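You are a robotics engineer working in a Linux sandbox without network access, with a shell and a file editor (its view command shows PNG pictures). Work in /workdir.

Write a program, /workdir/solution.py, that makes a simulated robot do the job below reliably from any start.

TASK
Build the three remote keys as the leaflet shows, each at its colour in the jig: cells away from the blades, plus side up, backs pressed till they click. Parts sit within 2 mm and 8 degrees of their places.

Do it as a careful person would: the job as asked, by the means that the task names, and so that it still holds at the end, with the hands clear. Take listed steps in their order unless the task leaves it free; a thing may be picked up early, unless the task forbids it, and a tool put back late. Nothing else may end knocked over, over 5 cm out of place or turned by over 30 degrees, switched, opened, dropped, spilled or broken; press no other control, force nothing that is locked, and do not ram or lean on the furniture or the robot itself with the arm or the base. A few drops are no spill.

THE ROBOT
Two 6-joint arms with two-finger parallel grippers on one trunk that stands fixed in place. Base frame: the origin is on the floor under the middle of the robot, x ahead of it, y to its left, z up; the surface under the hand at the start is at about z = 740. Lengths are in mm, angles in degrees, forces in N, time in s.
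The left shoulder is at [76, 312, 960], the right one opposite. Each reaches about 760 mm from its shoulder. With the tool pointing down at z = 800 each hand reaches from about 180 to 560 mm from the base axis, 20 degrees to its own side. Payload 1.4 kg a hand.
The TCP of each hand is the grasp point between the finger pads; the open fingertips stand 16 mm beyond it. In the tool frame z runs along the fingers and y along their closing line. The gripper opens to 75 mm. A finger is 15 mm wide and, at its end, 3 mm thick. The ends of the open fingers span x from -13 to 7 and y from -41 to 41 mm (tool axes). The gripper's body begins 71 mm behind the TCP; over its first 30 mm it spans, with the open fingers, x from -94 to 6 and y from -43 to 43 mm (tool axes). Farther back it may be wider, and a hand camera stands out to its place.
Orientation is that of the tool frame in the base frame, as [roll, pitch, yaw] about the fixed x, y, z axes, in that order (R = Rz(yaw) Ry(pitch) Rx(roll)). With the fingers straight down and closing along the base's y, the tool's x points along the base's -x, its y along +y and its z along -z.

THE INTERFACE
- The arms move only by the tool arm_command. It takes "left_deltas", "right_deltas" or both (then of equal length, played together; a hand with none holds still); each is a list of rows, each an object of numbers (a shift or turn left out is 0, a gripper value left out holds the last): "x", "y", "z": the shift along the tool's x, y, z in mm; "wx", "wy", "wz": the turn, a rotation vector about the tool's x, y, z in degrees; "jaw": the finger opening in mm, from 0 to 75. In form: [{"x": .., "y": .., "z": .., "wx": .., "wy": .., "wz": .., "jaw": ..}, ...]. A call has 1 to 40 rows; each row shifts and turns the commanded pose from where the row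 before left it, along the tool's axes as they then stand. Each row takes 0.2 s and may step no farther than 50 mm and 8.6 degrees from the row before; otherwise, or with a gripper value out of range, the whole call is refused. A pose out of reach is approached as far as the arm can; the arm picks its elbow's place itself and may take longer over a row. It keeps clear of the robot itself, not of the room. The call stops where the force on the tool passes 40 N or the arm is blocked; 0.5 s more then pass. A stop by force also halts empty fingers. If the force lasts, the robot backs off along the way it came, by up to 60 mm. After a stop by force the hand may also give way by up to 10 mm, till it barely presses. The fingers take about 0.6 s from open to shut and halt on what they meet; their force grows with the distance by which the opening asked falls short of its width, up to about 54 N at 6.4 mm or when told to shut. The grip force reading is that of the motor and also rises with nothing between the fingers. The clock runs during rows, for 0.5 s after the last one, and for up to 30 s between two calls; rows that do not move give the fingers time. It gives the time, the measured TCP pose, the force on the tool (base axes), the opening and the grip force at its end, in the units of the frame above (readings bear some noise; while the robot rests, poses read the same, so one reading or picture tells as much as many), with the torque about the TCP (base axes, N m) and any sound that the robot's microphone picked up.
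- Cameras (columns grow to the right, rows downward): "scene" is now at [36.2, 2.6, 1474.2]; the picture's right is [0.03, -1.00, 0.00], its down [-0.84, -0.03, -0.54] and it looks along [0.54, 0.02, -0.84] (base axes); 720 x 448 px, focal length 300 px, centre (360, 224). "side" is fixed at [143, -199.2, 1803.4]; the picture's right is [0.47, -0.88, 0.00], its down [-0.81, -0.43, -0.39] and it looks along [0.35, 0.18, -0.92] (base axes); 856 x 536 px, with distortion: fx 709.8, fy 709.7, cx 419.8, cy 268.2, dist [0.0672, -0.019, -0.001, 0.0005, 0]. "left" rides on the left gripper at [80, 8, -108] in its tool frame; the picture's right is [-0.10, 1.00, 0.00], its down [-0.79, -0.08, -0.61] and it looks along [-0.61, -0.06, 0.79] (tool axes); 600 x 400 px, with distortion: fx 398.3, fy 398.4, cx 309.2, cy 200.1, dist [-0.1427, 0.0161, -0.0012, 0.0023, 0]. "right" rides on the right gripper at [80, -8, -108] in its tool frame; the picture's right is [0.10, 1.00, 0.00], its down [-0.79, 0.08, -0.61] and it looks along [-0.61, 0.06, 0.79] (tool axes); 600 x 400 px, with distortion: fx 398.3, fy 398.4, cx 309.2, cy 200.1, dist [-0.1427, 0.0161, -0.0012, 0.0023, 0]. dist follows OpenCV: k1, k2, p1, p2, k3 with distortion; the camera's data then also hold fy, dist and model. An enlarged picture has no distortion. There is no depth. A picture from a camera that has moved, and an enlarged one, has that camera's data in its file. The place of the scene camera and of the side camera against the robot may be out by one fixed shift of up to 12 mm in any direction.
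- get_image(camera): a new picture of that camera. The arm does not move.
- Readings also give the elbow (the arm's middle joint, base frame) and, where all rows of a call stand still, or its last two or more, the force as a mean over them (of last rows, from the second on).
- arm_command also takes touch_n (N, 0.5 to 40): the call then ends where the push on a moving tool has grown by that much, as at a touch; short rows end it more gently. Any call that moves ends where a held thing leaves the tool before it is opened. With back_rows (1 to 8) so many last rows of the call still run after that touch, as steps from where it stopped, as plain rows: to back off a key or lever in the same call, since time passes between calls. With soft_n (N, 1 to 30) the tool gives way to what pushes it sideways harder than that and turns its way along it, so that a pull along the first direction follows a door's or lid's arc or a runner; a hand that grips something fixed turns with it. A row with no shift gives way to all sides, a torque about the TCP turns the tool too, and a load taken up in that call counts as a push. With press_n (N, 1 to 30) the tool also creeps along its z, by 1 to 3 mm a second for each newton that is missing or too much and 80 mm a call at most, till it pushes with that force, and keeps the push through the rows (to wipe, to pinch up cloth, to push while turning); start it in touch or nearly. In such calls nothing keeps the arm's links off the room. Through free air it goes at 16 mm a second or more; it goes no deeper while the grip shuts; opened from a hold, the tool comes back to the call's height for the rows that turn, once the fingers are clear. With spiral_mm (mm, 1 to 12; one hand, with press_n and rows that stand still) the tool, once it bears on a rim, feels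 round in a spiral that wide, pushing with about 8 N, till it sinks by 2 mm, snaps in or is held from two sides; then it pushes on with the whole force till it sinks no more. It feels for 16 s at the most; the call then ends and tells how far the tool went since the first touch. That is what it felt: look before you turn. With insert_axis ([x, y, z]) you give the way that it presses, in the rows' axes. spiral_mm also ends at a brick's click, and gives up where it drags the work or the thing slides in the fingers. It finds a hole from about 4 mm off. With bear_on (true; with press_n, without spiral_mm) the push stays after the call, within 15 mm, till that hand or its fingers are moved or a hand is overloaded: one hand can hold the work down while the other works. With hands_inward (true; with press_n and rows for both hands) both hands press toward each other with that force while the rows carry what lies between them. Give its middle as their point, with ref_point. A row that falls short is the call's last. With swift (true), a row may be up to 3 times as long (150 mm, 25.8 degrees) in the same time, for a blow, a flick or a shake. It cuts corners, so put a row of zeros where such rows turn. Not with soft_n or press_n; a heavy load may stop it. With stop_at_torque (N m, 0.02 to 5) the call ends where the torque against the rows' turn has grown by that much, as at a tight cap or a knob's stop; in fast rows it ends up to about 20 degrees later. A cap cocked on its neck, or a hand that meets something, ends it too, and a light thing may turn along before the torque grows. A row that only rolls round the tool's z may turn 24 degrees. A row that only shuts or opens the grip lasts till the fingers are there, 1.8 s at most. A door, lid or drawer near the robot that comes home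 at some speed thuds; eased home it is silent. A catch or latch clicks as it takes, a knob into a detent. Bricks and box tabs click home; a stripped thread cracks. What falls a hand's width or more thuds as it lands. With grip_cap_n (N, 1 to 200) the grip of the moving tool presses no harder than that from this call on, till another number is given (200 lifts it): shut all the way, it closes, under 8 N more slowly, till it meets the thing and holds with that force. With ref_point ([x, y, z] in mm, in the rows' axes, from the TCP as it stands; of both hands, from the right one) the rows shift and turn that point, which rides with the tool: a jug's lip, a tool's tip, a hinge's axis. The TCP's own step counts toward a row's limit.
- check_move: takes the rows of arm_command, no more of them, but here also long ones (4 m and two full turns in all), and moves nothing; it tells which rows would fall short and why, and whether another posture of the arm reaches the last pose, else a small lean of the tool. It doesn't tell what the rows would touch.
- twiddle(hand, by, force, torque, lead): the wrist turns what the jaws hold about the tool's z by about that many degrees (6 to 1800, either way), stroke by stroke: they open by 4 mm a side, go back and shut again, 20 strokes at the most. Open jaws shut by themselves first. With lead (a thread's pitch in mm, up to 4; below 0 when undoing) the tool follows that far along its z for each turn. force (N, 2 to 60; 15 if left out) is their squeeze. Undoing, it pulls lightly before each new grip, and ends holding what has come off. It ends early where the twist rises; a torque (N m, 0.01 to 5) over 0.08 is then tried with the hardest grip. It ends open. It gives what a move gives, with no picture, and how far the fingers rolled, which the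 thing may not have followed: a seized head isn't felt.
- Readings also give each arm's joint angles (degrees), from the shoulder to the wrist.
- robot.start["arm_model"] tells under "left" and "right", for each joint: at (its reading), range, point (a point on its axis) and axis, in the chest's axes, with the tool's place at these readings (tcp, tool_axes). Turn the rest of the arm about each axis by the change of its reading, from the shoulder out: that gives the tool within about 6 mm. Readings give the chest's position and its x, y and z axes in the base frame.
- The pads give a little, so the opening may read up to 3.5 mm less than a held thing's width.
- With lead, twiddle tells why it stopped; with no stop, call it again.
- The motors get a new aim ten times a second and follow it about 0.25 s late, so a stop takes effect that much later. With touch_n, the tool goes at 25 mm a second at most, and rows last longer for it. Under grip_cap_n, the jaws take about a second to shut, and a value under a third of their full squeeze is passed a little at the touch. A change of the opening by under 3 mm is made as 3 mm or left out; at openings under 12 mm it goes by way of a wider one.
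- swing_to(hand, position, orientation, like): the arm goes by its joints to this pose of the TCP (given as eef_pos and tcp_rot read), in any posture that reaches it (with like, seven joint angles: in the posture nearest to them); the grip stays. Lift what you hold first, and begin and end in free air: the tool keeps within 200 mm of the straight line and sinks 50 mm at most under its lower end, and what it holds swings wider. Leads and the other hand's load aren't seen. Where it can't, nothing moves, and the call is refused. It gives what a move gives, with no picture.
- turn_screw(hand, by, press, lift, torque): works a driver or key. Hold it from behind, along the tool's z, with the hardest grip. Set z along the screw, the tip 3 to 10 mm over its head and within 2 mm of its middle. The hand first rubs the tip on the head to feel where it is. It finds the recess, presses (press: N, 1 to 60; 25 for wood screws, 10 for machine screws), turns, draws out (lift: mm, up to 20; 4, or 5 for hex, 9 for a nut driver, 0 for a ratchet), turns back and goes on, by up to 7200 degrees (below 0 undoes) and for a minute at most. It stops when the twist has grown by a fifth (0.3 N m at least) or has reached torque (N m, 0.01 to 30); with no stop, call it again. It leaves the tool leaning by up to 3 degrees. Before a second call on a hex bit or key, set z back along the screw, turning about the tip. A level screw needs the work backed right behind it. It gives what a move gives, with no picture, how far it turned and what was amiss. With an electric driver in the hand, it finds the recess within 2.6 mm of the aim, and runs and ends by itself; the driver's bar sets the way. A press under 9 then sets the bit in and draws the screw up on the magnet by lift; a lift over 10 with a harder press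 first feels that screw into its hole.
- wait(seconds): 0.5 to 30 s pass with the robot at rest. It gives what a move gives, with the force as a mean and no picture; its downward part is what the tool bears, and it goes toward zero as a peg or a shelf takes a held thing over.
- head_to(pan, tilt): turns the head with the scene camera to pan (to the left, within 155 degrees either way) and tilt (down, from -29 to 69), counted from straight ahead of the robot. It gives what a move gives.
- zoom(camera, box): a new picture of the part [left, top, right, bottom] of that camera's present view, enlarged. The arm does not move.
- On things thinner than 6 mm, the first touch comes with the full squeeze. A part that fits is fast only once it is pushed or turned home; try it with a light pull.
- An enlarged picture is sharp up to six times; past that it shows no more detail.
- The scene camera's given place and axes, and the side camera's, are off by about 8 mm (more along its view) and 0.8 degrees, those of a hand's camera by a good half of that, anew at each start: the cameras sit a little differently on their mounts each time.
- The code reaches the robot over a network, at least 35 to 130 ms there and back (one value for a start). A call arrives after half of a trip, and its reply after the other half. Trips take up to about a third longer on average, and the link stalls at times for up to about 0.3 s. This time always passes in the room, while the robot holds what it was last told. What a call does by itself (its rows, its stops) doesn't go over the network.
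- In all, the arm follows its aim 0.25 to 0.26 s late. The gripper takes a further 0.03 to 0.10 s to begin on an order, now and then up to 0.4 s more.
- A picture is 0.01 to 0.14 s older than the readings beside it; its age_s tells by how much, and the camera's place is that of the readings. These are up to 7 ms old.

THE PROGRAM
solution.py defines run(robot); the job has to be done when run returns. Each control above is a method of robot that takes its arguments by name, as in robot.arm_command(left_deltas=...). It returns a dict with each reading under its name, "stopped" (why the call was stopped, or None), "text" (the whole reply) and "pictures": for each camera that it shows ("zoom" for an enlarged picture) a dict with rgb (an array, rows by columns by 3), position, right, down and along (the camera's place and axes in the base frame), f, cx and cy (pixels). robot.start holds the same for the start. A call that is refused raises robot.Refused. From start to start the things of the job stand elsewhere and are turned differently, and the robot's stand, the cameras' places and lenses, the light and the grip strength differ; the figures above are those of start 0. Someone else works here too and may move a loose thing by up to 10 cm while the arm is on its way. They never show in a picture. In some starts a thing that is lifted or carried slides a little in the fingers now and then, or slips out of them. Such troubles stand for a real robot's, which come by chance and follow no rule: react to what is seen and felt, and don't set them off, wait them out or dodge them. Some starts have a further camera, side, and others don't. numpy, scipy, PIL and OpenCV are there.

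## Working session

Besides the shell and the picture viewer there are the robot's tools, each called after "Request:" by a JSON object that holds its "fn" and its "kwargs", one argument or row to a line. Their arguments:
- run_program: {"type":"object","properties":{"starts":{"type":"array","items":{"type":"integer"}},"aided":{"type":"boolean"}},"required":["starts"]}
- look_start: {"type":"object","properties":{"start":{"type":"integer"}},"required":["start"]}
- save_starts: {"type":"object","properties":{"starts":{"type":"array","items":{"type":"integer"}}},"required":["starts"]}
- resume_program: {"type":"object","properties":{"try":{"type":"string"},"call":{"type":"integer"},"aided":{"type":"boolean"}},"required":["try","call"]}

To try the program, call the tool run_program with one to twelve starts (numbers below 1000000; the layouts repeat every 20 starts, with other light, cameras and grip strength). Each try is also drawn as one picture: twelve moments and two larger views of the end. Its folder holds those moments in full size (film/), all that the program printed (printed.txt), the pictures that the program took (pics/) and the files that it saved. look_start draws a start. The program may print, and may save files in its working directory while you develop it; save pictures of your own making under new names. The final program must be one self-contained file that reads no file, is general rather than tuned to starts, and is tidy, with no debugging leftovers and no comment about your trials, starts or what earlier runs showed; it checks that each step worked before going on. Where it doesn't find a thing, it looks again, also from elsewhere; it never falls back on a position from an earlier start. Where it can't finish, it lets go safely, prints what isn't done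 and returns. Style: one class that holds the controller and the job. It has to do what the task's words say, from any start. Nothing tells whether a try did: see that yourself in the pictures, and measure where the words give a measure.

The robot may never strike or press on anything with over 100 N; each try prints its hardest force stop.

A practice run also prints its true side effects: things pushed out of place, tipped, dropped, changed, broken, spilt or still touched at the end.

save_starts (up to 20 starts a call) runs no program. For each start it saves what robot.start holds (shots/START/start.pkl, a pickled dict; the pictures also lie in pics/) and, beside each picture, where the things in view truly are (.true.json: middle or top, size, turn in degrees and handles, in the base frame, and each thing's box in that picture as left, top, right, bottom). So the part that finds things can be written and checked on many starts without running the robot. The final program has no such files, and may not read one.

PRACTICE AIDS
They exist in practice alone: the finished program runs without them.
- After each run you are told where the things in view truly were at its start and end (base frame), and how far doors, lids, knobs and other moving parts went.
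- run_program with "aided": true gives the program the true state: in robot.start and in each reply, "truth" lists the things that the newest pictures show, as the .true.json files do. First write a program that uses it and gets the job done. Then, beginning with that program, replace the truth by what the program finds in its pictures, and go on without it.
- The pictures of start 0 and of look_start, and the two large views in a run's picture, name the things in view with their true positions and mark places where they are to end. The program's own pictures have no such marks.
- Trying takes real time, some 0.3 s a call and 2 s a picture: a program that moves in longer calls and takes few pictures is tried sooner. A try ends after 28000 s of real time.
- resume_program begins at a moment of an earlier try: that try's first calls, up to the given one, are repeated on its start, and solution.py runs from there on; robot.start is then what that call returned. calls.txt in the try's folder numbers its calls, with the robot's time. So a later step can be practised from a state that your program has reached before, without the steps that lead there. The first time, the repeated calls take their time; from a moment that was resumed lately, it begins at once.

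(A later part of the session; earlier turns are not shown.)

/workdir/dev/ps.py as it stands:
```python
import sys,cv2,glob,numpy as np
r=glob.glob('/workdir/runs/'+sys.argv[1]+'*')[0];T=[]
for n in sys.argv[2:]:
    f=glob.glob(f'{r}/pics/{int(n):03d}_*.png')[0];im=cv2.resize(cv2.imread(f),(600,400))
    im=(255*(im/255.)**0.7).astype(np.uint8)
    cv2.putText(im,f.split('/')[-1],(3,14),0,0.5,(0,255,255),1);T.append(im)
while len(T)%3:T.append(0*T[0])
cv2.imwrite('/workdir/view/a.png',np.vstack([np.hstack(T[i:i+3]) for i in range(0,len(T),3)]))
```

View /workdir/view/run087.png

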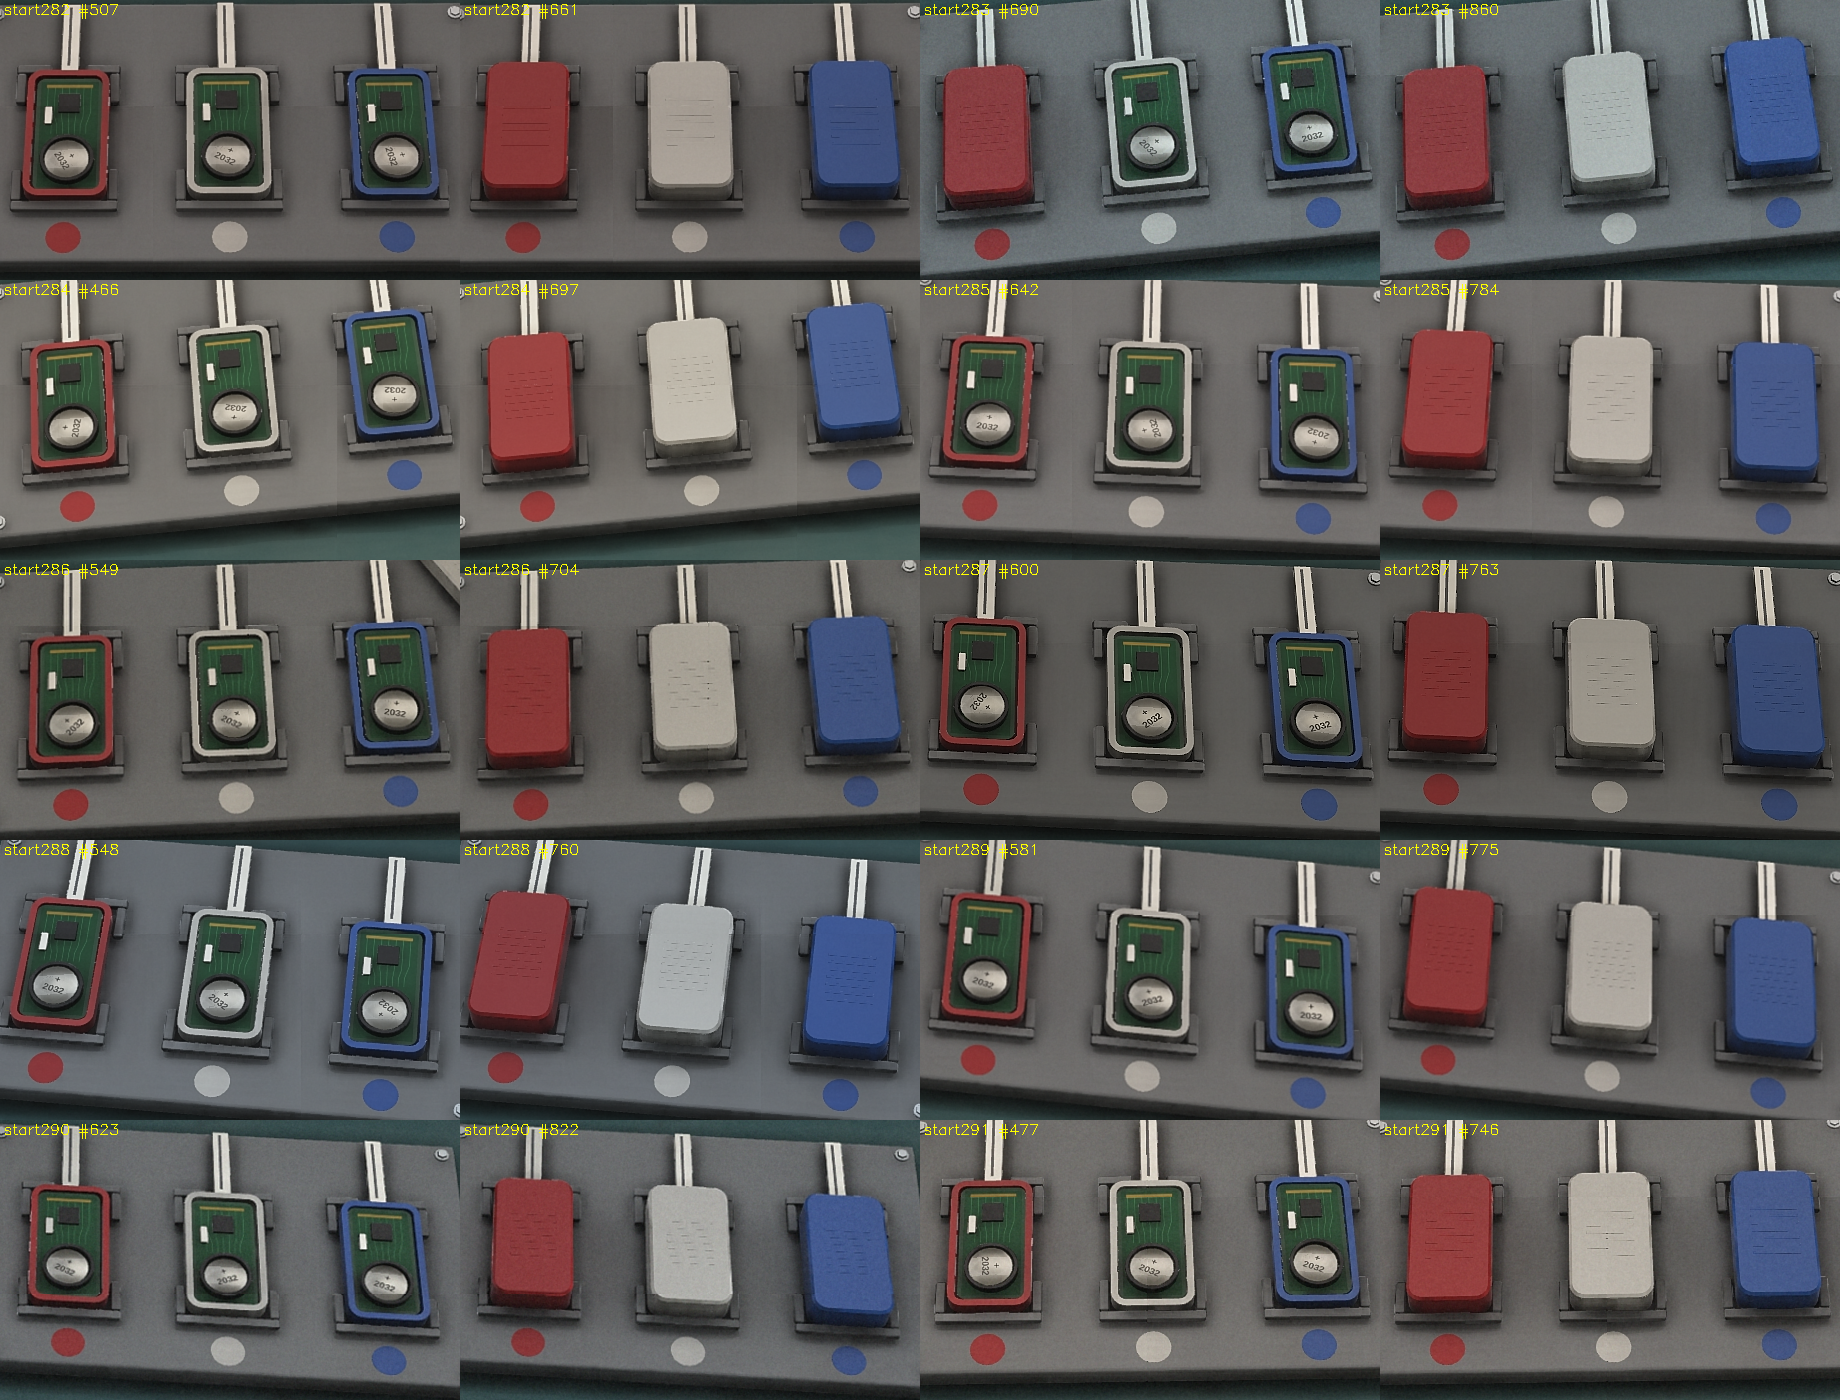

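View /workdir/view/run086.png

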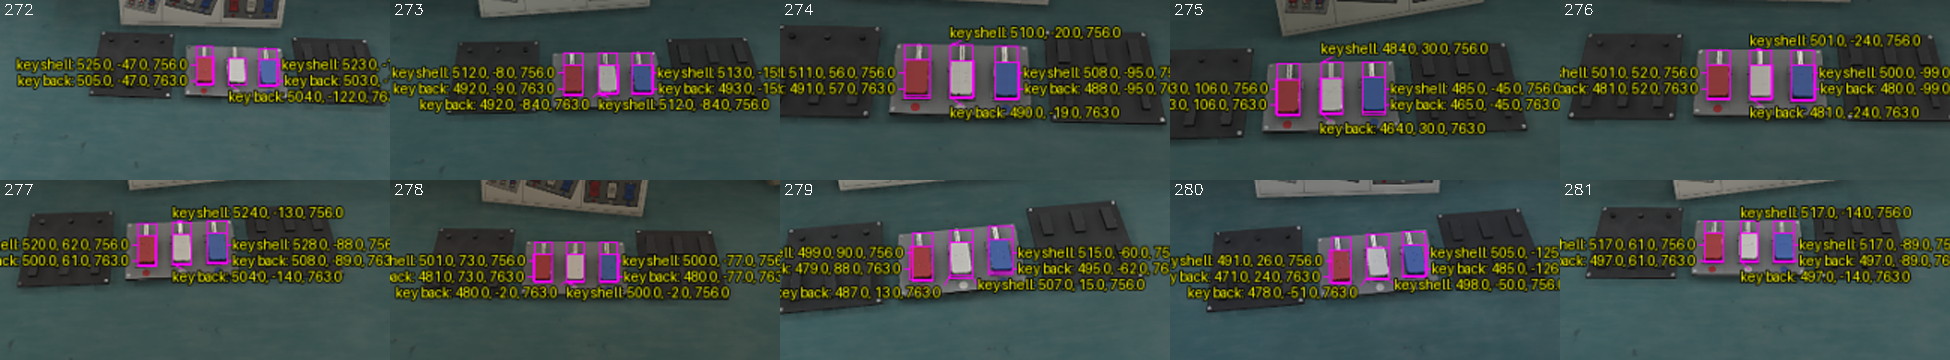

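```bash
cd /workdir && export OMP_NUM_THREADS=1 && python3 dev/sv.py 087_start283 all && cp view/a.png view/s283.png && N=$(ls runs/087_start283/pics | grep -E "(left|right).png" | cut -d_ -f1 | awk '$1>660 && $1<750' | tail -15 | tr '\n' ' '); echo $N; python3 dev/ps.py 087_start283 $N && python3 -c "
import cv2;cv2.imwrite('view/h283.png',cv2.resize(cv2.imread('view/a.png'),None,fx=.75,fy=.75,interpolation=cv2.INTER_AREA))"; cmp solution.py runs/087_start291/solution.py && echo unchanged; awk 'length>120' solution.py | wc -l; grep -n -i -c "truth\|self\.log\|pickle\|open(\|imwrite\|#D" solution.py
```

```text
705 709 712 714 716 723 725 727 729 731 734 736 738 740 742
unchanged
0
0
```

View /workdir/view/s283.png

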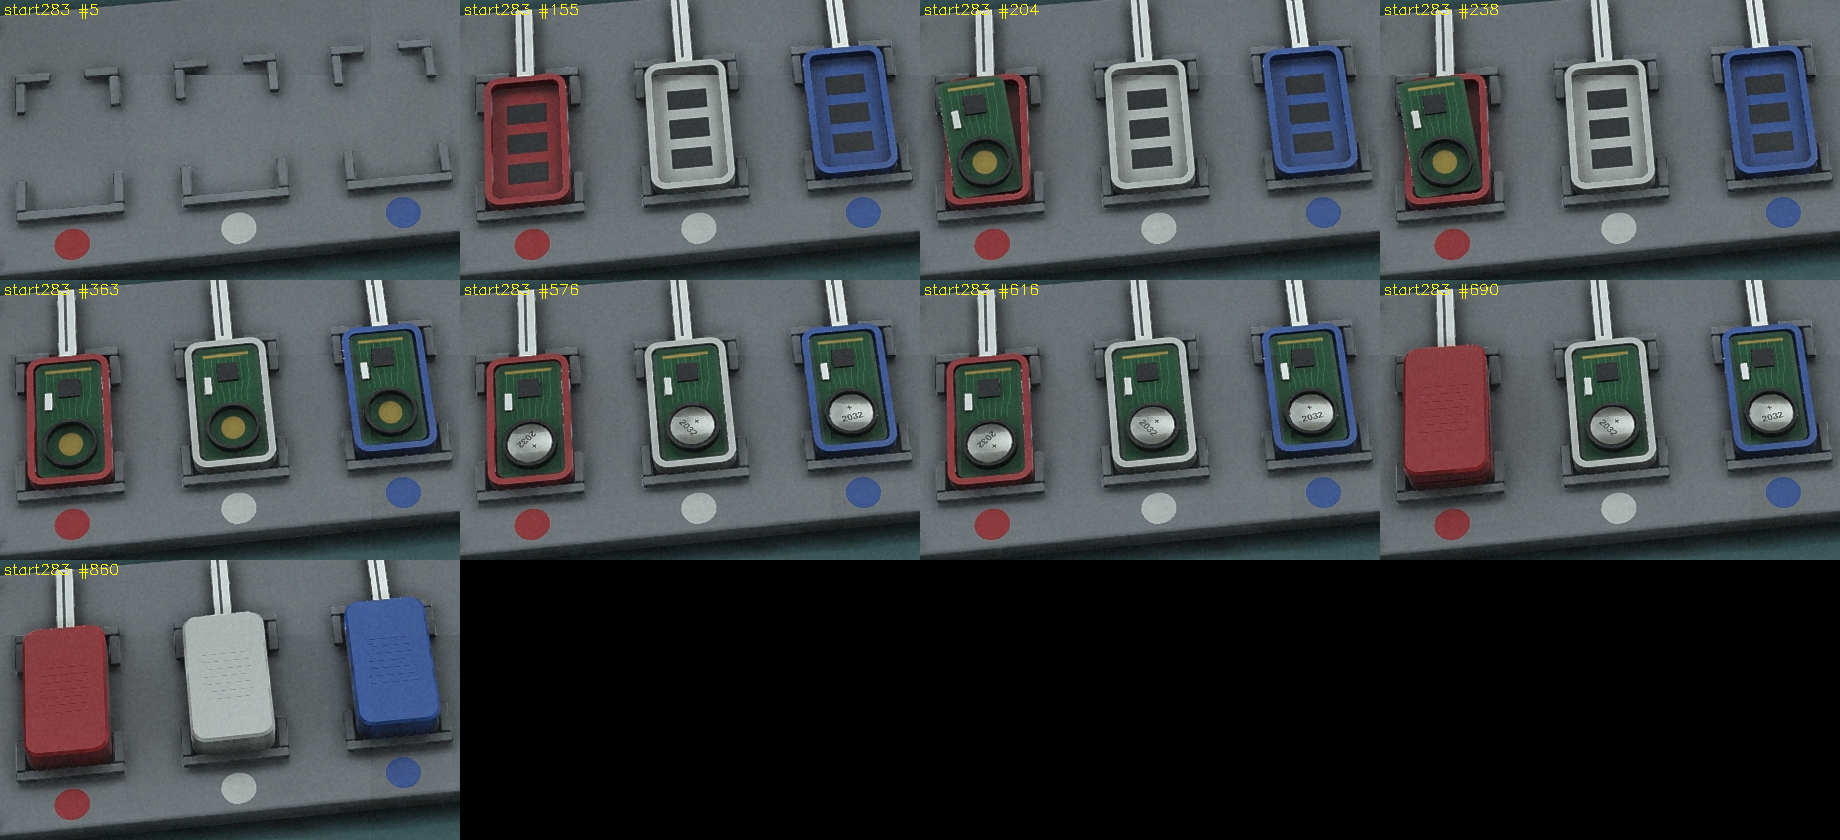

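View /workdir/view/h283.png

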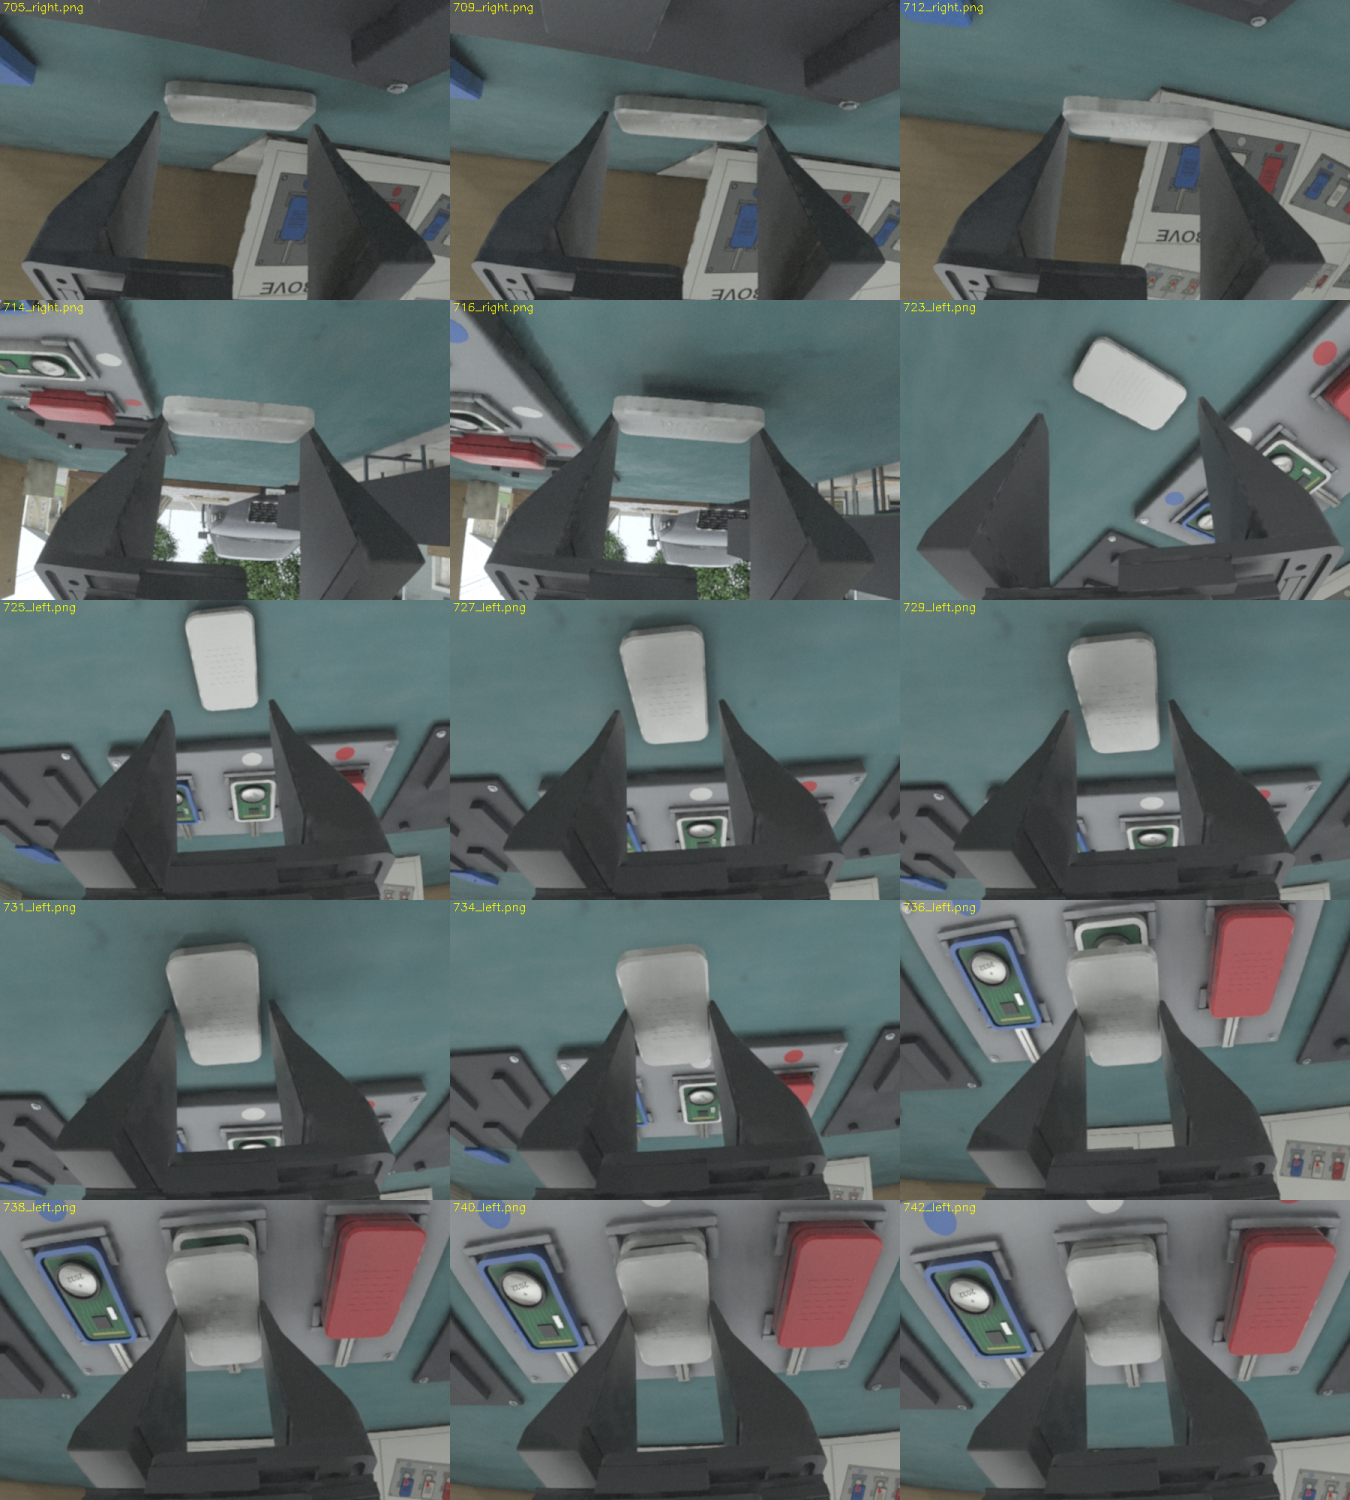

